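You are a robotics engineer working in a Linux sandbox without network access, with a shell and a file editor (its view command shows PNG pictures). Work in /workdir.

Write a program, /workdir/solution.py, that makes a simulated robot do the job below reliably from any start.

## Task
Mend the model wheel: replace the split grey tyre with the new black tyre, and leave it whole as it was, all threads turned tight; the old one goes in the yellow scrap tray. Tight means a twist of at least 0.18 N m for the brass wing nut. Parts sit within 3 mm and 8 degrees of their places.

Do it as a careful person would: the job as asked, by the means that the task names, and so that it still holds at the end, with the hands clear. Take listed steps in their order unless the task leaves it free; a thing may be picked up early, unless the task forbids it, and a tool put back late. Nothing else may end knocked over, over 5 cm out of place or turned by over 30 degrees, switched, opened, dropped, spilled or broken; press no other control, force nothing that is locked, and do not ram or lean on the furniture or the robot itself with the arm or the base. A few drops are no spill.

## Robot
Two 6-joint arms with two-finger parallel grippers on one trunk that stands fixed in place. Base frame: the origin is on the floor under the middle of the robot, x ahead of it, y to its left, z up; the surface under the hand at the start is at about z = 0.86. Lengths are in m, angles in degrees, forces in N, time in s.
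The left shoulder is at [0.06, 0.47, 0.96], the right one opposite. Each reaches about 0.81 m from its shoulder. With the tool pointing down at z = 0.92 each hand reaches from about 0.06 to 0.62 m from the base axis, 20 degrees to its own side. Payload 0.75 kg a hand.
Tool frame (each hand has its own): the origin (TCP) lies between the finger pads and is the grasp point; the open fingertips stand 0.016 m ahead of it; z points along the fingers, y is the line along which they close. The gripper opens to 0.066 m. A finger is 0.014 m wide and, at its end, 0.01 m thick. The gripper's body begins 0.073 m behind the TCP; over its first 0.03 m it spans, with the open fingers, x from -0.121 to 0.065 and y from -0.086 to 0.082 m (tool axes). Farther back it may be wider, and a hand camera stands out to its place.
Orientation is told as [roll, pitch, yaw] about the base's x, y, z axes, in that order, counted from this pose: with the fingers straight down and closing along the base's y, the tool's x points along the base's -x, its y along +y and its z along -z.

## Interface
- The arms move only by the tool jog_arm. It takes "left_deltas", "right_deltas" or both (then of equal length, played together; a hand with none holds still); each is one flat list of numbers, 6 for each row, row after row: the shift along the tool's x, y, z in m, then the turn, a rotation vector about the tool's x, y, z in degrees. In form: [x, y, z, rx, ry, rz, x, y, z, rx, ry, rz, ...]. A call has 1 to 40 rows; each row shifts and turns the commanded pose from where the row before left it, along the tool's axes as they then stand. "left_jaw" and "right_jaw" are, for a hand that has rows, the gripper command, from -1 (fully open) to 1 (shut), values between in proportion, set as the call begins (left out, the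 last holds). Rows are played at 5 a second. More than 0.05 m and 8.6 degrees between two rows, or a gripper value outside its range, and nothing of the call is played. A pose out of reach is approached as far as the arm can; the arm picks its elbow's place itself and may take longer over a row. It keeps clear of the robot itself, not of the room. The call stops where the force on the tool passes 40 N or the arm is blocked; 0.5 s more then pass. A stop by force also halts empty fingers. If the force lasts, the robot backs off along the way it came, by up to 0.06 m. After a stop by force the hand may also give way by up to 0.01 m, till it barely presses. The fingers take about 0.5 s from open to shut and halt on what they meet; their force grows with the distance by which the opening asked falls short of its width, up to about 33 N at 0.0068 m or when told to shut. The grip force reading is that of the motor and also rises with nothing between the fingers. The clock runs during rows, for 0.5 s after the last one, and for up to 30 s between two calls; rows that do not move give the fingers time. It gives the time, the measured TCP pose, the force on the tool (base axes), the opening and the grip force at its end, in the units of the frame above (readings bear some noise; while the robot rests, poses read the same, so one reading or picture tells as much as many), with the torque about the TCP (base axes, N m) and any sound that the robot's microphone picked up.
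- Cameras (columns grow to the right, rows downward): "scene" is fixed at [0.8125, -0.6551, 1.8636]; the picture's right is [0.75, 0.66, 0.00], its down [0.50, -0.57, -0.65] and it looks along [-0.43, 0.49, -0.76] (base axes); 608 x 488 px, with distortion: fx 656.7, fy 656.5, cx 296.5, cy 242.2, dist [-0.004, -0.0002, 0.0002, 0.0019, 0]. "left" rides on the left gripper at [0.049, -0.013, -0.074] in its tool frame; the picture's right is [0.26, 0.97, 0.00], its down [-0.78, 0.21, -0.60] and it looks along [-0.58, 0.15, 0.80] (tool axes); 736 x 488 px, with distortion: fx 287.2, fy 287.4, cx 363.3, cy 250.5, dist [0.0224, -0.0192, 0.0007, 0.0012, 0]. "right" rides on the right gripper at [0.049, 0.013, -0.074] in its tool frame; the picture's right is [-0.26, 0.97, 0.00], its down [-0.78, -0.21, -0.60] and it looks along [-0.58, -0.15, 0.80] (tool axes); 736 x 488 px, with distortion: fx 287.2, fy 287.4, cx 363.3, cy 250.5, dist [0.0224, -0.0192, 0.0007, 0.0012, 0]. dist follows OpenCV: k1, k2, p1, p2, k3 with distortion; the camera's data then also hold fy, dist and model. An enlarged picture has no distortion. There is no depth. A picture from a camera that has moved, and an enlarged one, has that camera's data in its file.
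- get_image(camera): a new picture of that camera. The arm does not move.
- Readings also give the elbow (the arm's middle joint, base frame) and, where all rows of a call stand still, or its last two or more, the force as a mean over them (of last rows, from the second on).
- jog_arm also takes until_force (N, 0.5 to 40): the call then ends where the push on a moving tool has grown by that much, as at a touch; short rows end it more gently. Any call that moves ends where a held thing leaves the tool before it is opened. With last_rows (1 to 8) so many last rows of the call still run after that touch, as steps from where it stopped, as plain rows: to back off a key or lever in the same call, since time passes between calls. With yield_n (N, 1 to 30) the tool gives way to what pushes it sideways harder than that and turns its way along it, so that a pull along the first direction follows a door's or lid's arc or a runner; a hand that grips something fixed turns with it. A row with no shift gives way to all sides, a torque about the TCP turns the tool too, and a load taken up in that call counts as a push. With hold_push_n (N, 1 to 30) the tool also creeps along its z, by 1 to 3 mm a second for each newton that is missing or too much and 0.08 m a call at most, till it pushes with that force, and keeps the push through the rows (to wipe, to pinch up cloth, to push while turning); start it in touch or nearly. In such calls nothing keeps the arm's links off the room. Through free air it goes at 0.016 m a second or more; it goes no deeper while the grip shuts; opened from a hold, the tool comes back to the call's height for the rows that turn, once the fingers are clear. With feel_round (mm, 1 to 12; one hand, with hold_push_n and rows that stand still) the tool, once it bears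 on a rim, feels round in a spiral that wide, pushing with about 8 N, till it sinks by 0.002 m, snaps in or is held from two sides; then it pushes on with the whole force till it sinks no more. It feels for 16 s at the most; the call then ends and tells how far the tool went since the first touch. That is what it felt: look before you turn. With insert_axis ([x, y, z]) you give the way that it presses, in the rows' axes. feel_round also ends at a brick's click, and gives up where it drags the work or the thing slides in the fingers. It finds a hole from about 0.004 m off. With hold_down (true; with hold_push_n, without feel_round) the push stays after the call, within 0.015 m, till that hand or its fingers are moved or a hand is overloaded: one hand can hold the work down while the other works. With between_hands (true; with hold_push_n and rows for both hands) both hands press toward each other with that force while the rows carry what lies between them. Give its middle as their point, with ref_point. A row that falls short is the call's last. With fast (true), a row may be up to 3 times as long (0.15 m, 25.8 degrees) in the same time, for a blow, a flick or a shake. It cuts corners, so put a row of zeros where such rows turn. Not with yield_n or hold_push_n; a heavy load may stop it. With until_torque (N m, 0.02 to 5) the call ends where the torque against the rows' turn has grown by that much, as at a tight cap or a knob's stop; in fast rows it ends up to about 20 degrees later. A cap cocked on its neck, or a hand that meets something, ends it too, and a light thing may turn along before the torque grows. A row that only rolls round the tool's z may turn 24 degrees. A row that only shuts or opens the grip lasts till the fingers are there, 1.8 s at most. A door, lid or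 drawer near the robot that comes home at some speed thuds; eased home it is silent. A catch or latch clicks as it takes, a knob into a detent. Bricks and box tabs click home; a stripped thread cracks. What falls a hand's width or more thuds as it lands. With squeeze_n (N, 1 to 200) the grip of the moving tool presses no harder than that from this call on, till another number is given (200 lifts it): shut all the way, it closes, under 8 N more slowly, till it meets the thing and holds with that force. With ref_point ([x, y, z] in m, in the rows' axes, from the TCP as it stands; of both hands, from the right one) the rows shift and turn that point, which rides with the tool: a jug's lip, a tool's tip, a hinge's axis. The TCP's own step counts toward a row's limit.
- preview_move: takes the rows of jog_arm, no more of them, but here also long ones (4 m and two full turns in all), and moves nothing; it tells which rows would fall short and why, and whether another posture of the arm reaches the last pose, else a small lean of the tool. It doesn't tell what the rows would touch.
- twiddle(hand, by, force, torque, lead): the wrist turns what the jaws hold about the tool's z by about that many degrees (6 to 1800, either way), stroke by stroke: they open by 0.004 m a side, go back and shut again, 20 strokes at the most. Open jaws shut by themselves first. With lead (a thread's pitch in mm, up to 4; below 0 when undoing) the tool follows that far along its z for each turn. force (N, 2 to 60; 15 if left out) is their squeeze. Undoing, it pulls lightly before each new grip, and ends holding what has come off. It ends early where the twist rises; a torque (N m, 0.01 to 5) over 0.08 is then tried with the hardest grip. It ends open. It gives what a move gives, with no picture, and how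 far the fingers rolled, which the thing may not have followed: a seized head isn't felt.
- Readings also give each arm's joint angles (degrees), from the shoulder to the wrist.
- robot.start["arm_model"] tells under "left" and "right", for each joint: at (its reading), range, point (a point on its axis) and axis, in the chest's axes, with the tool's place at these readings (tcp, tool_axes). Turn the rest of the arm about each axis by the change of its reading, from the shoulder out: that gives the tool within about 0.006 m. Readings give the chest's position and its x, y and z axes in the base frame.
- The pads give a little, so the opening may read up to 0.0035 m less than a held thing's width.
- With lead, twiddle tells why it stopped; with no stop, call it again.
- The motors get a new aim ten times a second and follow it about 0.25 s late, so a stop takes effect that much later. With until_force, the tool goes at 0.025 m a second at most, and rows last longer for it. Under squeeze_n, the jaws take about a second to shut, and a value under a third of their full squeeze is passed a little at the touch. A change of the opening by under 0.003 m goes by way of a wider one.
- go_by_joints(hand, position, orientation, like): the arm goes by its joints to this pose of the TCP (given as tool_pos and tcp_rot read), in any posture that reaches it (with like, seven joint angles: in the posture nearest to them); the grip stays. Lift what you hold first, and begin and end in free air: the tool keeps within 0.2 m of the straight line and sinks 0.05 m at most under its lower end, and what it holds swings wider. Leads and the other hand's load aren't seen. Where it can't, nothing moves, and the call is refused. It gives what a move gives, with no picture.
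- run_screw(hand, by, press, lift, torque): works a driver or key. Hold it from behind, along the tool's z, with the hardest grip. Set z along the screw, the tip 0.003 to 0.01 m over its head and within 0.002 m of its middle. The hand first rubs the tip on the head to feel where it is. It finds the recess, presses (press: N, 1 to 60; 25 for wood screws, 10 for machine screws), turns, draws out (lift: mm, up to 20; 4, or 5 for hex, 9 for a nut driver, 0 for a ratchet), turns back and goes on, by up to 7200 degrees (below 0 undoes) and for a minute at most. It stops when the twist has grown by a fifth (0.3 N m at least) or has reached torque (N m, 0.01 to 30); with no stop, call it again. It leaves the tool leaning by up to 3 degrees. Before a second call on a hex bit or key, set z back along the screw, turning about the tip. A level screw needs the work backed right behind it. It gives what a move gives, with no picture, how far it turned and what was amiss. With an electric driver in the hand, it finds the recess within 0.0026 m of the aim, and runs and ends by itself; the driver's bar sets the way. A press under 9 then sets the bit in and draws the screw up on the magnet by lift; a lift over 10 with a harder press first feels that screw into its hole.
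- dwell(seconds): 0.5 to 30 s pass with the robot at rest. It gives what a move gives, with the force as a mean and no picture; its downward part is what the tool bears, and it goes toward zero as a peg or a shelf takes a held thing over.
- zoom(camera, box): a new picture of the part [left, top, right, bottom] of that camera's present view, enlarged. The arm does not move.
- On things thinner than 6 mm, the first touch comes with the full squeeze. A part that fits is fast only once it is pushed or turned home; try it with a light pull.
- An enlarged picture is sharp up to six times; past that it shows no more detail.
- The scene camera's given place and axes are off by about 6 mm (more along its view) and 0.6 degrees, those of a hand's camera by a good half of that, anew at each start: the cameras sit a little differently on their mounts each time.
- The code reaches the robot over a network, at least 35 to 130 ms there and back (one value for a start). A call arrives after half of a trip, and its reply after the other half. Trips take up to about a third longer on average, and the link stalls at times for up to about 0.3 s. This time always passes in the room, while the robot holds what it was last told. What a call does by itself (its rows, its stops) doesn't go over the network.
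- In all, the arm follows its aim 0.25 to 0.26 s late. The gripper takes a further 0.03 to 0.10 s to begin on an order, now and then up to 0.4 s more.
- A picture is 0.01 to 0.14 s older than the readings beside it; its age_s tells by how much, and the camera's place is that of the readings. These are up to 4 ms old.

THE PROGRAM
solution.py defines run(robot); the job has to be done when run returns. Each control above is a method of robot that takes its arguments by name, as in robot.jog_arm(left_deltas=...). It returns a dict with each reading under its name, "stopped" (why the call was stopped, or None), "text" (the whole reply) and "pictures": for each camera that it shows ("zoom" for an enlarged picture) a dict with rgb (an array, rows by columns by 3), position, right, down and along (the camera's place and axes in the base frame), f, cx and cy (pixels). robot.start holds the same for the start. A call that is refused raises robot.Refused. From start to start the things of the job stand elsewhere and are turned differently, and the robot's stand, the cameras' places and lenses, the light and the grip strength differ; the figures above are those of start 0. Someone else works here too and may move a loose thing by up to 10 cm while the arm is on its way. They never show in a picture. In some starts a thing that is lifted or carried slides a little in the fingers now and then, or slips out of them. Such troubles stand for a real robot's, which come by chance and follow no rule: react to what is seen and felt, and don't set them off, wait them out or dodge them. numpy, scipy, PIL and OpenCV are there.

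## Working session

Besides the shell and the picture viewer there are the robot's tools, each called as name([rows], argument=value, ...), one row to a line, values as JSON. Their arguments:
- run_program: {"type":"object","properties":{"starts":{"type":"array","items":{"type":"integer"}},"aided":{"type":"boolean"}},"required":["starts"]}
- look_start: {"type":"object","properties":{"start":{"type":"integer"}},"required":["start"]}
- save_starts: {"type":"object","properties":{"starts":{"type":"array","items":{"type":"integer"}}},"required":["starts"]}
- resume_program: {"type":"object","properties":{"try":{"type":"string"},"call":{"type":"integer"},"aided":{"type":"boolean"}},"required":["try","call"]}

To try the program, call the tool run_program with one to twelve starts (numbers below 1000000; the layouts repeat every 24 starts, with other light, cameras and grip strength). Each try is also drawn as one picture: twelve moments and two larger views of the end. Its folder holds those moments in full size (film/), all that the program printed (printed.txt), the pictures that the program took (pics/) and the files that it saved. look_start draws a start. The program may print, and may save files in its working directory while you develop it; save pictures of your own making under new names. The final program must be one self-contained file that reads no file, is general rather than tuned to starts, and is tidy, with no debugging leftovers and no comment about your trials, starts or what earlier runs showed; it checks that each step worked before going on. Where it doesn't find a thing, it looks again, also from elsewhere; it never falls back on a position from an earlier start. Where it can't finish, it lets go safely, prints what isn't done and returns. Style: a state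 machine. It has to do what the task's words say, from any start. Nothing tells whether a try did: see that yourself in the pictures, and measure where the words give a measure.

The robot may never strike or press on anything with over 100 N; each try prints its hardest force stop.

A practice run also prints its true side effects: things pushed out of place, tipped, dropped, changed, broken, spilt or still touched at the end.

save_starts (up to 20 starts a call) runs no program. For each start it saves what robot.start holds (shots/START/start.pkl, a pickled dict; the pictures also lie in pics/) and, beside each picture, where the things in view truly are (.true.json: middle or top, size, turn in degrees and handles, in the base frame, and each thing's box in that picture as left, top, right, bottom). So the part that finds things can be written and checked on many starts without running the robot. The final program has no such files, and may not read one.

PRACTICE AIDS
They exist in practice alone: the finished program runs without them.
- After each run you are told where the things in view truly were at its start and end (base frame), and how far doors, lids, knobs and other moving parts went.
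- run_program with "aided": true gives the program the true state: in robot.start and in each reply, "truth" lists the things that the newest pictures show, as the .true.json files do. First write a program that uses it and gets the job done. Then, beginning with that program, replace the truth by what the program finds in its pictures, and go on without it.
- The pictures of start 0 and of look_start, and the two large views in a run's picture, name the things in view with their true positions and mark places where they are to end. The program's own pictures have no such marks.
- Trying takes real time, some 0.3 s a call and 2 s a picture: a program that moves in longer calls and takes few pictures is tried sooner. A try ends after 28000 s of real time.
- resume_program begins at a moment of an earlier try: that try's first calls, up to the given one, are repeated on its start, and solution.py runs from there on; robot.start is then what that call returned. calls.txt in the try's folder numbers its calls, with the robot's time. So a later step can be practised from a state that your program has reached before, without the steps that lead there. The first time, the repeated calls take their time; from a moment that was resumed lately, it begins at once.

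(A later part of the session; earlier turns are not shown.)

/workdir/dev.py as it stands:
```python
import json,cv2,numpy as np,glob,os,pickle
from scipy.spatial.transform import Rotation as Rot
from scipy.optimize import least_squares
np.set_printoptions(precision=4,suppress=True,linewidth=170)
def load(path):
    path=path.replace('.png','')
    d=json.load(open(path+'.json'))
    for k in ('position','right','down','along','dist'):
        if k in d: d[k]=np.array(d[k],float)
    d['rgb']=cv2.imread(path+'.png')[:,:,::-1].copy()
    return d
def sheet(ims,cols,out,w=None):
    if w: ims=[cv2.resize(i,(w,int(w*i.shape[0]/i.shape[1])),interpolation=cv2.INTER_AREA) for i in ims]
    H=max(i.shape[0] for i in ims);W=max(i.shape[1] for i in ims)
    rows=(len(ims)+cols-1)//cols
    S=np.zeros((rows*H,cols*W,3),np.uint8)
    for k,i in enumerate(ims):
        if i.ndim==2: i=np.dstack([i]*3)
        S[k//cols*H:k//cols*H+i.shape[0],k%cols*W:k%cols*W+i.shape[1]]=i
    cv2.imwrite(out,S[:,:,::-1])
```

```bash
cd /workdir && sed -n 421,811p src/c_job.py
```

```text
            arm.creep(at(pose.place, max(self.part.entry + 0.003, pose.place[2] + 0.002)), self.held.place, ease=0)
        elif overhung > 0 and self.part.lowest(pose) < 0.88:
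            arm.move(*arm.reachable(place + (overhung + 0.003) * along(bearing(middle - self.axle)) + 0.012 * UP, axes), step=0.008)
        self.rise(arm, arm.pose()[0][2] + 0.02)
        self.check_grip(arm)

    def standing(self, place, yaw, lean=90):
        """The tool's pose that stands the held part at a place, as upright as this much lean allows."""
        axes = pointing_down(yaw)
        righted = rotvec_of(righting(axes @ self.held.axes[:, 2]))
        axes = turn(righted * min(1.0, np.radians(lean) / (np.linalg.norm(righted) + 1e-9))) @ axes
        return place - axes @ self.held.place, axes

    def setting_down(self, arm, place, yaw):
        """A pose in reach at which the held part, or else a fingertip, meets the level of this place."""
        for lean in range(44, -1, -2):
            tool_place, axes = arm.reachable(*self.standing(place, yaw, lean))
            pose = Pose(tool_place, axes) * self.held
            low = min(self.part.lowest(pose), fingers(tool_place, axes, self.width)[:, 2].min())
            tool_place = tool_place + place - at(pose.carry(self.part.shape.middle), low)
            if clears_table(tool_place, axes):
                break
        return tool_place, axes

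    def let_go(self, arm):
        part = self.part
        part.pose, self.held = self.carried(arm), None
        arm.open_to(max(part.opening, self.width + 0.008), 4)
        self.rise(arm, arm.pose()[0][2] + part.height + 0.016)

    def roll_upright(self, arm, tool_place):
        """Press the held part on the table and draw the hand along, so that it rolls toward upright in the slackened fingers."""
        arm.creep(tool_place - 0.008 * UP, slack=0.004, step=0.002, ease=0)
        arm.jog(STILL * 3, jaw=1, squeeze_n=7)
        pose, (place, axes) = self.carried(arm), arm.pose()
        way = -along(bearing(pose.axes[:, 2]))
        arm.move(place + 0.55 * self.part.radius * way, axes, step=0.003)
        place, axes = arm.pose()
        arm.move(place + 0.45 * self.part.radius * way - 0.002 * UP, axes, step=0.003)

    def put_down(self, arm, place, ground=None, look=True):
        """Set the held part down at a place and see how it came to rest; with no look, it has to be looked for again."""
        part = self.part

        def cost(yaw):
            tool_place, axes = self.setting_down(arm, place, yaw)
            gaps = self.width, max(part.opening, self.width + 0.008)
            crowding = self.awkwardness(arm, tool_place, axes, gaps, ground) if ground else abs(yaw - arm.azimuth(place))
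            return crowding + (Pose(tool_place, axes) * self.held).tilt

        yaw = min(arm.azimuth(place) + np.arange(-150, 151, 15), key=cost)
        self.travel(arm, *arm.above(*self.setting_down(arm, place, yaw), 0.035))
        if look:
            self.in_hand(arm)
        tool_place, axes = self.setting_down(arm, place, yaw)
        arm.approach(tool_place, axes, 0.018)
        askew = look and self.carried(arm).tilt > 30
        if askew:
            self.roll_upright(arm, tool_place)
        else:
            arm.creep(tool_place - 0.002 * UP, slack=0.004)
        self.let_go(arm)
        note('let go', part.name, 'tilt', part.pose.tilt)  #D
        level, part.last_place = look and not askew, place
        part.pose = Pose(at(part.pose.place, place[2]), righting(part.pose.axes[:, 2]) @ part.pose.axes) if level else None
        if level:
            self.spot(arm, part)

    def set_aside(self, arm, taker, look=True):
        """Put the held part on the bare table near the wheel, where the taker can get it too."""
        self.rise(arm, self.TRAVEL)
        ground = self.ground(self.part)
        chart, radius = ground[0], self.part.radius
        places = np.dstack([chart.places, np.full(chart.room.shape, TABLE + 0.05)])
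        spare = np.min([one.slack(places, FINGERS_DOWN) + 0.03 * (one is not self.main) for one in (arm, taker)], axis=0)
        away = np.linalg.norm(chart.places - self.axle[:2], axis=-1)
        worth = (4 * np.minimum(chart.room - radius, 0.035) + np.minimum(spare, 0.05) + 2 * np.minimum(spare, 0)
                 - 0.5 * away - 4 * np.maximum(0.105 - away, 0) - (chart.room < radius + 0.005))
        cell = np.unravel_index(worth.argmax(), worth.shape)
        note('spot', places[cell] - self.axle, chart.room[cell], spare[cell])  #D
        self.put_down(arm, at(chart.places[cell], TABLE), ground, look)

    def take_off(self, part):
        arm, square = self.take(part, [self.main])
        self.set_aside(arm, self.main, square)

    def fetch(self, part, takers, skew):
        """Get a part into the hand of one of the takers, askew by so many degrees at most; it may be set down on the way."""
        for _ in range(8):
            arm, square = self.take(part, takers)
            if square and arm in takers and self.in_hand(arm) <= skew:
                return arm
            self.set_aside(arm, takers[0], square)
        raise Failed(f'the {part.name} cannot be taken squarely')

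    def put_on(self, arm, part, skew, roll=0):
        """Lower the held part onto the axle till its foot is down at its seat; a nut only as far as the thread."""
        yaw, home = arm.azimuth(self.axle) + roll, part.entry - 0.001 if part is self.nut else part.seat
        middle = (part.entry + home) / 2
        self.travel(arm, *arm.above(*self.standing(at(self.axle, middle), yaw), self.CLEAR + 0.008 - middle))
        for shift in 0.0012 * np.array([[0, 0, 0], [1, 0, 0], [-1, 0, 0], [0, 1, 0], [0, -1, 0]]):
            if self.in_hand(arm) > skew + 3:
                break
            arm.approach(*self.standing(at(self.axle + shift, middle), yaw), self.CLEAR - middle)
            goal = at(self.axle + shift, home - 0.002)
            short = arm.creep(goal, self.held.place, step=0.002, ease=0.004 * (part is not self.nut))
            note('came to', self.carried(arm).place[2])  #D
            self.check_grip(arm)
            if short < 0.005:
                return
            self.lift(arm)
        raise Mishap(f'the {part.name} does not go onto the axle')

    def fit(self, part, skew):
        """One try at seating a part on the axle, with a look at how it sits."""
        arm = self.fetch(part, [self.main], skew)
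        self.put_on(arm, part, skew)
        self.let_go(arm)
        self.spot(arm, part)

    # The wing nut

    def see_nut(self):
        """Look at the nut on the stud, between the open fingers; the height of its foot."""
        nut = self.part = self.nut
        view = self.close_up(self.main, nut, nut.pose, 0.008)
        guesses = nut.rests(self.axle, nut.pose.place[2] + np.array([-0.0015, 0.0015]))
        pose, mark = match([view], NUT, guesses, 0.005, [1, 1, 3, 2, 2, 10])
        if mark < 0.3 or apart(pose.place, self.axle) > 0.004:
            raise Mishap('the wing nut is not on the stud')
        nut.pose = Pose(at(self.axle, pose.place[2]), spin(pose.yaw))
        return pose.place[2]

    def on_stud(self):
        return self.on_axle(self.nut) and apart(self.nut.pose.place, self.axle) < 0.004 and self.nut.pose.tilt < 15

    def grip_nut(self, sense):
        """Grip the nut on the stud with the hand rolled back for a stroke; sense 1 undoes it."""
        arm, nut = self.main, self.nut
        azimuth = arm.azimuth(self.axle)
        place = at(self.axle, max(0.9467, nut.pose.place[2] + 0.018))
        axes = pointing_down(azimuth + sense * (wrap(sense * (nut.pose.yaw - azimuth) + 70, 180) - 70))
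        if apart(arm.pose()[0], place) > 0.005 or arm.pose()[0][2] > place[2] + 0.012:
            self.travel(arm, *arm.above(place, axes, 0.03))
            arm.open_to(nut.opening, 1)
            arm.approach(place, axes, 0.02)
        else:
            arm.roll_to(wrap(yaw_of(axes) - azimuth))
        for tries in range(4):
            height = arm.pose()[0][2]
            if not 0.9448 < height < place[2] + 0.002:
                arm.creep(at(place, np.clip(height, 0.9465, place[2] + 0.001)), step=0.002)
            elif tries:
                break
            arm.centre(place, 0.0008)
        self.shut(arm, nut, nut.width)

    def release_nut(self):
        arm = self.main
        self.nut.pose, self.held = Pose(self.nut.pose.place, spin(self.carried(arm).yaw)), None
        arm.open_to(self.nut.opening)
        return self.see_nut()

    # States

    def find_wheel(self):
        for arm in self.arms:
            self.park(arm)
        self.axle, best = None, 0.25
        for place, _ in Chart([0.45, 0.0], 0.4).patches(self.scene(), 'red', 0.924, 0.021, 3):
            guesses = [Pose(at(place, TABLE), spin(yaw)) for yaw in range(0, 90, 5)]
            wheel, mark = match([self.scene(place - 0.03 * UP, 0.065)], WHEEL, guesses, 0.012, [3, 3, 3, 1, 1, 5])
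            if mark > best:
                break
        else:
            raise Mishap('the wheel is not to be found')
        self.axle = at(wheel.carry([0, 0, 0.06]), TABLE)
        self.main = self.busy = min(self.arms, key=lambda arm: apart(self.axle, arm.shoulder))
        align(self)  #D
        self.stand = Pose(self.axle, spin(wheel.yaw))
        self.see_tray([self.overview])
        for part in (self.nut, self.ring, self.old_tyre, self.rim):
            part.pose = Pose(at(self.axle, part.seat))
        self.locate(self.new_tyre, afar=True)
        self.calibrate(self.main, WHEEL, self.stand, (RING, Pose(at(self.axle, self.ring.seat))))
        self.see_nut()
        return self.undo_nut

    def undo_nut(self):
        """Half turns, till the nut has climbed the thread and climbs no more; the wheel has to stay down as it is lifted."""
        arm, nut = self.main, self.nut
        if not self.on_stud():
            return self.remove_nut
        heights = [nut.pose.place[2]]
        while len(heights) < 6 or heights[-1] < nut.seat + 0.004 or sum(heights[-2:]) - sum(heights[-6:-4]) > 0.0024:
            if len(heights) > 30:
                raise Failed('the wing nut does not come loose')
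            self.grip_nut(1)
            arm.roll_to(110)
            heights.append(self.release_nut())
        note('heights', np.array(heights) * 1000)  #D
        self.grip_nut(1)
        arm.roll_to(110)
        foot = self.carried(arm).place
        arm.creep(foot + 0.003 * UP, self.held.place, ease=0)
        view = self.close_up(arm, self.ring, self.ring.pose, 0.008)
        ring, mark = match([view], RING, self.ring.near(self.ring.pose), 0.004, [2, 2, 3, 2, 2, 1])
        if mark > 0.25 and ring.place[2] > self.ring.seat + 0.002:
            arm.creep(foot - 0.001 * UP, self.held.place)
            self.release_nut()
            return self.undo_nut
        self.lift(arm)
        self.set_aside(arm, arm)
        return self.remove_nut

    def remove_nut(self):
        if not self.on_axle(self.nut):
            return self.start_nut if self.refitted else self.remove_ring
        self.take_off(self.nut)
        return self.remove_nut

    def remove_ring(self):
        if not self.on_axle(self.ring):
            return self.scrap_tyre
        self.take_off(self.ring)
        return self.remove_ring

    def scrapped(self):
        """Whether the grey tyre lies on the floor of the tray."""
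        if self.tray is None:
            self.park(self.busy)
            self.see_tray([self.scene()])
        tyre = self.locate(self.old_tyre)
        return self.in_tray(tyre.place, 0.036) and self.old_tyre.lowest(tyre) < TABLE + 0.012 and tyre.tilt < 12

    def scrap_tyre(self):
        """A tyre that has fallen into the tray is taken up once more, if it can be, and set down properly."""
        if self.scrapped() and self.binned:
            return self.inspect if self.tight else self.fit_tyre
        self.binned = self.scrapped()
        swings = {arm: arm.swing_for(self.tray.place + 0.05 * UP, FINGERS_DOWN) for arm in self.arms}
        takers = [arm for arm in self.arms if swings[arm] <= max(22, min(swings.values()))]
        arm, self.binned = self.fetch(self.old_tyre, takers, 30), False
        for _ in range(3):
            place = self.tray.place
            self.travel(arm, at(place - 0.03 * along(arm.azimuth(place)), self.TRAVEL + 0.02))
            self.see_tray([self.scene(), arm.look()])
            if apart(place, self.tray.place) < 0.015:
                break
        if arm.swing_for(self.tray.place + 0.05 * UP, FINGERS_DOWN) > 36:
            raise Mishap('the scrap tray is beyond this arm')
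        self.put_down(arm, self.tray.place + 0.004 * UP)
        self.binned = True
        return self.scrap_tyre

    def rim_seated(self):
        if self.rim.pose is not None:
            self.travel(self.main, at(self.axle, self.TRAVEL))
            self.spot(self.main, self.rim)
        return self.seated(self.rim)

    def fit_tyre(self):
        tyre = self.new_tyre
        if self.seated(tyre):
            return self.fit_ring
        if self.on_axle(tyre):
            self.take_off(tyre)
        elif self.rim_seated():
            self.fit(tyre, 26)
        else:
            self.fit(self.rim, 15)
        return self.fit_tyre

    def fit_ring(self):
        if self.seated(self.ring):
            return self.start_nut
        self.fit(self.ring, 14)
        return self.fit_ring

    def start_nut(self):
        """Set the nut on the stud and give it most of a turn."""
        self.refitted = True
        if self.on_stud():
            return self.drive_nut
        arm = self.fetch(self.nut, [self.main], 6)
        self.put_on(arm, self.nut, 6, 140)
        self.nut.pose = self.carried(arm)
        arm.roll_to(-140, 14)
        arm.nudge(0.008 * UP)
        self.release_nut()
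        return self.drive_nut

    def drive_nut(self):
        """Half turns, till the nut meets the ring."""
        arm, nut = self.main, self.nut
        if not self.on_stud():
            return self.start_nut
        heights = []
        while len(heights) < 8 or sum(heights[-2:]) < sum(heights[-8:-6]) - 0.002:
            self.grip_nut(-1)
            met = arm.roll_to(-110, 10, until_torque=0.12)['stopped']
            heights.append(self.release_nut())
            if met and heights[-1] < nut.seat + 0.002:
                note('heights', np.array(heights) * 1000)  #D
                return self.tighten_nut
        note('heights', np.array(heights) * 1000)  #D
        return self.undo_nut

    def tighten_nut(self):
        arm, twists = self.main, [0.0]
        self.locate(self.nut)
        self.grip_nut(-1)
        while np.mean(twists[-2:]) < self.TIGHT and arm.roll_angle() > -150 and len(twists) < 80:
            arm.jog([0, 0, 0, 0, 0, 1.5] * 2 + STILL * 3)
            twists.append(arm.now().torque[2])
        note('twists', *twists)  #D
        self.tight = self.release_nut() < self.nut.seat + 0.0025 and np.mean(twists[-2:]) >= self.TIGHT
        return self.inspect if self.tight else self.drive_nut

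    def inspect(self):
        self.travel(self.main, at(self.axle, self.TRAVEL))
        for part in (self.nut, self.ring):
            self.locate(part)
            self.spot(self.main, part)
        if not (self.on_stud() and self.seated(self.ring)):
            raise Failed('the wheel is not whole')
        self.park(self.busy)
        self.see_tray([self.scene()])
        self.old_tyre.pose = None
        self.locate(self.old_tyre, afar=True)
        return None if self.scrapped() else self.scrap_tyre

    def aloft(self, arm):
        """Whether a part is in the hand and would fall if it were let go."""
        if self.held is None or arm.now().gap < 0.002:
            return False
        pose = self.carried(arm)
        return self.part.lowest(pose) > (self.part.entry + 0.001 if apart(pose.place, self.axle) < 0.006 else TABLE + 0.012)

    def recover(self):
        """After a mishap: set down what is still in the hand, get clear, and forget where the part was."""
        arm, part = self.busy, self.part
        if arm is None:
            return
        try:
            if self.aloft(arm):
                self.width = arm.now().gap
                self.set_aside(arm, self.main, look=False)
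        finally:
            if part:
                known = self.carried(arm) if self.held else part.pose
                part.pose, part.last_place = None, known.place if known else part.last_place
            self.held = None
            arm.open_to(max(0.04, arm.now().gap + 0.01))
            self.rise(arm, self.TRAVEL)
            arm.open_to(0.066, 1)

    def withdraw(self):
        if self.busy:
            self.park(self.busy)


def run(robot):
    job = Job(robot)
    state, trouble, mishaps = job.find_wheel, None, 0
    for _ in range(60):
        try:
            if trouble:
                job.recover()
            trouble = None
            enter(job, state)  #D
            state = state()
        except (Mishap, robot.Refused) as mishap:
            print('Mishap:', mishap)
            note('MISHAP', mishap)  #D
            trouble, mishaps = mishap, mishaps + 1
        except Exception as failure:
            note(traceback.format_exc())  #D
            trouble = failure
            break
        if state is None or mishaps > 12:
            break
    for step in [job.recover] * bool(trouble) + [job.withdraw]:
        try:
            step()
        except Exception as failure:
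            print('While clearing the hands:', failure)
    if state is None:
        print('Done: the new tyre is on, the wing nut is tight and the old tyre is in the tray.')
    else:
        print(f'Not done: "{state.__name__.replace("_", " ")}" and the steps after it;', trouble or 'too many tries')
```

```bash
cd /workdir && cat src/z_debug.py src/x_drop.py src/x_juggle.py lg.sh sh.py ed.py; ls runs | tail -30
```

```text
import pickle, sys, time, traceback
np.set_printoptions(precision=1, suppress=True, linewidth=220)
DBG = {'job': None, 'off': np.zeros(3), 'n': 0, 'calls': 0, 'log': open('log.txt', 'w'), 'truth': {}, 't0': time.time()}
_call = Link.call
def _counted(self, control, **a):
    r = _call(self, control, **a); DBG['calls'] += 1
    for t in r.get('truth') or []:
        if 'centre' in t: DBG['truth'][t['name']] = (t, DBG['calls'])
    return r
Link.call = _counted
def fmt(v):
    if isinstance(v, (float, np.floating)): return f'{v:.4f}'.rstrip('0') if abs(v) < 2 else f'{v:.1f}'
    if isinstance(v, np.ndarray) and np.abs(v).max() < 0.5: return np.array2string(v, precision=3)
    return str(v)
def note(*a):
    print(f"#{DBG['calls']}", *map(fmt, a), file=DBG['log'], flush=True)
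def rel(p):
    j = DBG['job']
    return (p - (j.axle * [1, 1, 0] if j and j.axle is not None else 0)) * 1000
def trace(arm, rows, reply):
    n = arm.now()
    if not hasattr(arm, 'aim'): arm.aim = Reading(arm.link.robot.start, arm.side)
    for r in np.reshape(rows, (-1, 6)):
        arm.aim.place = arm.aim.place + arm.aim.axes @ r[:3]; arm.aim.axes = arm.aim.axes @ turn(np.radians(r[3:]))
    extra = [k for k in reply if 'reach' in k or 'sound' in k or 'heard' in k or 'micro' in k]
    if reply['stopped'] or any('reach' in k for k in extra): arm.aim = arm.now()
    p, R = arm.pose(); j = DBG['job']; az = arm.azimuth(p); M = spin(az).T
    who = [f.name for f in traceback.extract_stack()[-7:-2] if f.name not in ('jog', 'run', '<module>')][-3:]
    held = f" foot={rel(j.carried(arm).place)} lean={np.degrees((M @ R @ j.held.axes)[:2, 2])}" if j and j.held else f" p={rel(p)} lean={np.degrees(-(M @ R)[:2, 2])}"
    note(' ', '/'.join(who), f"{arm.side[0]}{held} roll={wrap(yaw_of(R) - az):.0f} aim={M @ (arm.aim.place - n.place) * 1000} gap={n.gap * 1000:.1f} F={M @ n.force} Tz={n.torque[2]}", reply['stopped'] or '', [(k, reply[k]) for k in extra] or '')
NAMES = {id(NUT): 'brass wing nut', id(RING): 'red bead ring', id(TYRE): 'tyre', id(RIM): 'rim', id(WHEEL): 'wheel'}
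def true_of(name):
    for k, (t, n) in DBG['truth'].items():
        if k.endswith(name) and n >= DBG['calls'] - 1: return t
def record(views, shape, pose):
    v = views[0]; DBG['n'] += 1; name = NAMES.get(id(shape), '?'); name = DBG['job'].part.name if name == 'tyre' else name; m = likeness(views, shape, pose); t = true_of(name)
    tr = f"| true {rel(np.array(t['centre']) + DBG['off']) - [0, 0, shape.middle[2] * 1000]} tilt {t['tilt']} yaw {t['yaw']}" if t else ''
    who = traceback.extract_stack()[-3].name
    note(f"SEE{DBG['n']}", who, name, rel(pose.carry(shape.middle) - shape.middle), f'tilt {pose.tilt:.1f} yaw {pose.yaw:.0f} m={m:.2f}', tr)
    im = np.ascontiguousarray((255 * (v.rgb / 255.) ** 0.8).astype(np.uint8)); P, U, N = shape.outline(v, pose)
    for u, q in zip(U, edges_near(v, shape, pose, 0.0004)[3]): cv2.circle(im, tuple(u.round().astype(int)), 2, (0, 255, 0) if q > 0.3 else (255, 0, 255), -1)
    cv2.putText(im, f"{DBG['n']} #{DBG['calls']} {who} {name} {m:.2f}", (5, 28), 0, 0.9, (0, 255, 255), 2)
    cv2.imwrite(f"see{DBG['n']:03d}.jpg", im[:, :, ::-1])
    pickle.dump(dict(call=DBG['calls'], name=name, who=who, f=v.f, middle=v.middle, place=v.place, axes=v.axes, tool=(v.tool.place, v.tool.axes) if v.arm else None, pose=(pose.place, pose.axes), true=t, off=DBG['off'], white=v.white, m=m), open(f"see{DBG['n']:03d}.pkl", 'wb'))
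def align(job):
    t = DBG['truth'].get('red bead ring')
    if t: DBG['off'] = (job.axle - t[0]['centre']) * [1, 1, 0]
    note('axle', job.axle * 1000, 'off', DBG['off'] * 1000)
def save(name, *things):
    class P(pickle.Pickler):
        def persistent_id(self, o):
            if isinstance(o, Link): return 'link'
            if isinstance(o, (type, Shape)):
                return next((k for k, v in globals().items() if v is o and k[0].isupper()), None)
        def reducer_override(self, o):
            if type(o).__name__ == 'View': return type(None), ()
            if globals().get(type(o).__name__) is type(o): return object.__new__, (type(o),), o.__dict__
            return NotImplemented
    P(open(name, 'wb')).dump(things)
def restore(link, path):
    class U(pickle.Unpickler):
        def persistent_load(self, n): return link if n == 'link' else globals()[n]
    return U(open(path, 'rb')).load()
def enter(job, state):
    DBG['job'] = job
    line = f"== {state.__name__} call {DBG['calls']} t={job.link.reply['clock']:.0f} real={time.time() - DBG['t0']:.0f}"
    note(line)
    save(f"state{DBG['calls']}.pkl", job, state.__name__, DBG['off'])


PLAN = {'wing nut': 0.8, 'bead ring': 0.4, 'grey tyre': 0.5, 'black tyre': 0.5}
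_jog = Arm.jog
def _dropping(self, rows, jaw=None, **o):
    j = DBG['job']
    if 'rng' not in DBG:
        DBG['rng'] = np.random.default_rng(int(abs(self.link.robot.start['left_tool_pos'][0] * 1e7 + self.link.robot.start['right_tool_pos'][1] * 1e5)) + SEED); DBG['dropped'] = set()
    names = [f.name for f in traceback.extract_stack()]
    if j and j.held and 'travel' in names and 'rise' not in names and 'recover' not in names and self.pose()[0][2] > 0.975 and len(rows) > 6:
        key = j.part.name, 'put_on' in names
        if key not in DBG['dropped']:
            DBG['dropped'].add(key)
            if DBG['rng'].random() < PLAN[j.part.name]:
                n = int(DBG['rng'].integers(0, len(rows) // 6 + 1))
                if n: _jog(self, rows[:6 * n])
                note('FORCED DROP', *key, rel(j.carried(self).place))
                _jog(self, rows[6 * n:6 * n + 6] + STILL * 2, jaw=-1); _jog(self, STILL * 3, jaw=1)
                raise Mishap('forced drop of ' + j.part.name)
    return _jog(self, rows, jaw, **o)
Arm.jog = _dropping
SEED = 0


def run(robot):
    job = Job(robot); DBG['job'] = job
    rng = np.random.default_rng(int(abs(robot.start['left_tool_pos'][0] * 1e7 + robot.start['right_tool_pos'][1] * 1e5)) + SEED)
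    def attempt(f, n=5):
        for k in range(n):
            try:
                if k: job.recover()
                return f()
            except (Mishap, robot.Refused) as m:
                note('MISHAP', m); print('  mishap', DBG['calls'], str(m)[:60])
        raise Failed('gave up')
    def until(state, goal):
        while state != goal:
            enter(job, state); state = attempt(state)
    def truth(part): return true_of(NAMES[id(part.shape)] if part.shape is not TYRE else part.name)
    def drop(arm, part, flip):
        p = at(HOME[0], 0.93 if part is job.nut else 0.925)
        lean = [rng.choice([-1, 1]) * rng.uniform(15, 30), rng.uniform(25, 40), 0]
        job.travel(arm, p, pointing_down(arm.azimuth(p) + rng.uniform(-60, 60)) @ turn(np.radians(lean))); note('FORCED DROP', part.name, rel(p))
        if flip:
            job.held = job.held * Pose(2 * part.shape.middle, np.diag([1.0, -1.0, -1.0]))
            job.travel(arm, p)
        try: arm.open_to(0.066, 4)
        except Mishap: pass
        job.recover()
        job.scene(); t = truth(part)
        print(part.name, 'call', DBG['calls'], 'lies', t and (rel(np.array(t['centre']) + DBG['off']), t['tilt']))
    def juggle(part, skew, n):
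        HOME[0] = part.pose.place
        for k in range(n + 1):
            enter(job, job.fetch); c = DBG['calls']
            arm = attempt(lambda: job.fetch(part, [job.main], skew))
            t = truth(part)
            print('  in hand after', DBG['calls'] - c, 'calls, tilt', t and t['tilt'])
            if k < n: drop(arm, part, False)
        attempt(lambda: job.set_aside(arm, arm))
    try:
        until(job.find_wheel, job.remove_ring)
        try: juggle(job.nut, 6, NUTS)
        except Failed as e: print('FAILED', e); job.recover()
        until(job.remove_ring, job.scrap_tyre)
        for k in range(RINGS):
            TURNED[0] = not TURNED[0]
            job.ring.pose = None; c = DBG['calls']; enter(job, job.fetch)
            arm = attempt(lambda: job.fetch(job.ring, [job.main], 14)); t = truth(job.ring)
            print('ring in hand after', DBG['calls'] - c, 'calls, tilt', t and t['tilt'], 'wanted', 180 * TURNED[0])
            job.put_down(arm, at(job.carried(arm).place, TABLE), None, False)
    except Exception as e:
        note(traceback.format_exc()); print('FAILED', e)
_right = right_side_out
FLIP = Pose(2 * RING.middle, np.diag([1.0, -1.0, -1.0]))
def right_side_out(view, pose):
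    pose = _right(view, pose)
    return pose * FLIP if TURNED[0] else pose
SEED, NUTS, RINGS, HOME, TURNED = 0, 5, 4, [None], [False]
#!/bin/bash
# summary of a run's log without the jog lines
grep -v "  [a-z_<>]*/" runs/$1/log.txt | cut -c1-${2:-170}
import sys,cv2
from dev import sheet
ims=[]
for a in sys.argv[1:]:
    run,ns=a.split(':')
    for n in ns.split(','):
        ims.append(cv2.imread(f'runs/{run}/see{int(n):03d}.jpg')[:,:,::-1])
sheet(ims,min(3,len(ims)),'tmp/s.png',520)
class Ed:
    def __init__(s,f): s.f='/workdir/src/'+f+'.py'; s.s=open(s.f).read()
    def rep(s,a,b,n=1):
        assert a in s.s,a
        s.s=s.s.replace(a,b) if n==0 else s.s.replace(a,b,n); return s
    def between(s,a,b,new):
        i=s.s.index(a); j=s.s.index(b,i+1) if b else len(s.s); s.s=s.s[:i]+new+s.s[j:]; return s
    def save(s): open(s.f,'w').write(s.s)
030_start11
031_start0
031_start12
031_start16
031_start19
031_start21
031_start22
032_start0
032_start1
032_start12
032_start18
032_start4
032_start7
033_start0
033_start12
033_start18
033_start21
033_start4
033_start7
034_start24
034_start26
034_start27
034_start29
034_start33
034_start36
035_start0
035_start4
036_start1
036_start12
036_start7
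```

```bash
cd /workdir && cp -r src tmp/src_v5 && grep -n "Tz=-0.[4-9]" runs/036_start7/log.txt | cut -c1-220 | head -20; grep -n "heights" runs/036_start7/log.txt runs/034*/log.txt | cut -c1-220
```

```text
206:#198   attempt/undo_nut/roll_to l foot=[  0.2   1.2 929.8] lean=[-0.  -0.1] roll=40 aim=[0. 0. 0.] gap=19.5 F=[3.  1.6 1.1] Tz=-0.77 stopped in row 9 (left hand): the arm was blocked (hand on something outside); the 
233:#224   attempt/undo_nut/roll_to l foot=[  0.1   0.1 929.9] lean=[0.5 0.9] roll=35 aim=[0. 0. 0.] gap=18.6 F=[-2.8  0.8 -0.1] Tz=-0.73 stopped in row 7 (left hand): the arm was blocked (hand on something outside); the
258:#248   attempt/undo_nut/roll_to l foot=[  1.3   0.2 929.6] lean=[0.4 0.5] roll=38 aim=[0. 0. 0.] gap=19.1 F=[8.4 0.7 4.8] Tz=-0.76 stopped in row 7 (left hand): the arm was blocked (hand on something outside); the co
runs/036_start7/log.txt:201:#193 heights [924.8 925.7 926.2 926.5 927.3 928.  928.4 929.3 929.6 929.8 930.5 931.  931.4 931.5 931.7 931.6]
runs/036_start7/log.txt:332:#320 heights [929.7 931.4 931.9 931.8 931.5 932.1 931.7]
runs/034_start24/log.txt:150:#142 heights [924.  926.1 926.5 927.1 927.7 928.4 929.  929.4 929.9 930.9 930.8 931.4 932.  931.9 931.9]
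runs/034_start24/log.txt:1043:#1012 heights [930.9 930.3 929.9 929.2 928.7 928.3 927.9 927.4 926.6 926.1 925.4 924.3]
runs/034_start26/log.txt:187:#179 heights [925.5 926.3 926.6 926.7 926.5 928.5 928.7 929.5 930.  930.4 930.9 931.8 931.1 931.4]
runs/034_start26/log.txt:817:#777 heights [927.1 928.9 928.6 927.6 927.1 927.5 926.9]
runs/034_start26/log.txt:979:#935 heights [925.8 928.8 929.6 930.2 930.7 931.2 931.8 932.  931.6 932.1]
runs/034_start26/log.txt:1173:#1121 heights [930.6 930.5 930.  929.5 929.  928.4 927.7 927.6 927.2 926.4 926.2 926. ]
runs/034_start27/log.txt:155:#147 heights [924.3 926.6 927.4 928.3 928.7 929.4 929.9 930.3 930.5 931.2 931.8 931.8 932.5 932.4 932.4]
runs/034_start27/log.txt:773:#734 heights [931.1 931.4 930.4 929.7 928.9 928.8 928.2 927.8 927.5 926.6 925.7 924.8]
runs/034_start29/log.txt:147:#139 heights [925.  926.  926.9 927.1 928.  928.6 928.9 929.4 929.6 930.1 930.9 931.4 931.8 932.2 932.  932. ]
runs/034_start29/log.txt:738:#699 heights [930.8 930.6 930.3 929.3 929.3 928.3 928.1 927.9 927.3 926.5 925.8 925.6]
runs/034_start33/log.txt:280:#270 heights [928.9 932.  932.  931.9 932.4 932.2 932.2]
runs/034_start33/log.txt:915:#874 heights [931.1 930.8 930.3 929.9 929.5 928.8 928.3 927.6 927.5 926.8 926.3 926.1]
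runs/034_start36/log.txt:187:#179 heights [924.7 925.7 927.  927.5 928.3 928.4 928.8 929.7 929.1 930.4 930.8 931.1 931.9 932.1 932.5 932.1 932.2]
runs/034_start36/log.txt:732:#699 heights [930.9 930.8 930.3 929.7 929.1 928.7 927.9 927.4 926.7 925.3 926.5 925.3]
```

```bash
cd /workdir && python3 sh.py 036_start7:72,75,76 && ./lg.sh 036_start7 150 | grep -A3 -B3 "SEE72 \|SEE75 "
```

```text
#661 SEE70 search brass wing nut [ 47.9 189.4 857.6] tilt 131.0 yaw -42 m=0.21 | true [-94.   69.  859.6] tilt 0 yaw 105.0
#666 SEE71 search brass wing nut [-97.2  70.  855.1] tilt 1.2 yaw 105 m=0.64 | true [-94.   69.  859.6] tilt 0 yaw 105.0
#669 grasp wing nut left square_grasps roll -27.6 lean [-0. -0.] cost 26.6
#674 SEE72 spot brass wing nut [-93.4  71.4 855.7] tilt 3.1 yaw 106 m=0.18 | true [-94.   69.  859.6] tilt 0 yaw 105.0
#674 SEE73 search brass wing nut [-97.3  73.4 860.1] tilt 22.1 yaw 118 m=0.27 | true [-94.   69.  859.6] tilt 0 yaw 105.0
#674 MISHAP the wing nut is not as it should be
#682 SEE74 search brass wing nut [-92.8  70.1 854.9] tilt 2.5 yaw 105 m=0.58 | true [-94.   69.  859.6] tilt 0 yaw 105.0
#685 grasp wing nut left square_grasps roll -28.1 lean [-0. -0.] cost 27.9
#690 SEE75 spot brass wing nut [-92.7  68.8 850.7] tilt 1.8 yaw 103 m=0.24 | true [-94.   69.  859.6] tilt 0 yaw 105.0
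#690 SEE76 search brass wing nut [-92.6  67.6 856.5] tilt 24.4 yaw -79 m=0.29 | true [-94.   69.  859.6] tilt 0 yaw 105.0
#690 MISHAP the wing nut is not as it should be
#698 SEE77 search brass wing nut [-92.7  69.9 854.3] tilt 2.5 yaw 105 m=0.57 | true [-94.   69.  859.6] tilt 0 yaw 105.0
```

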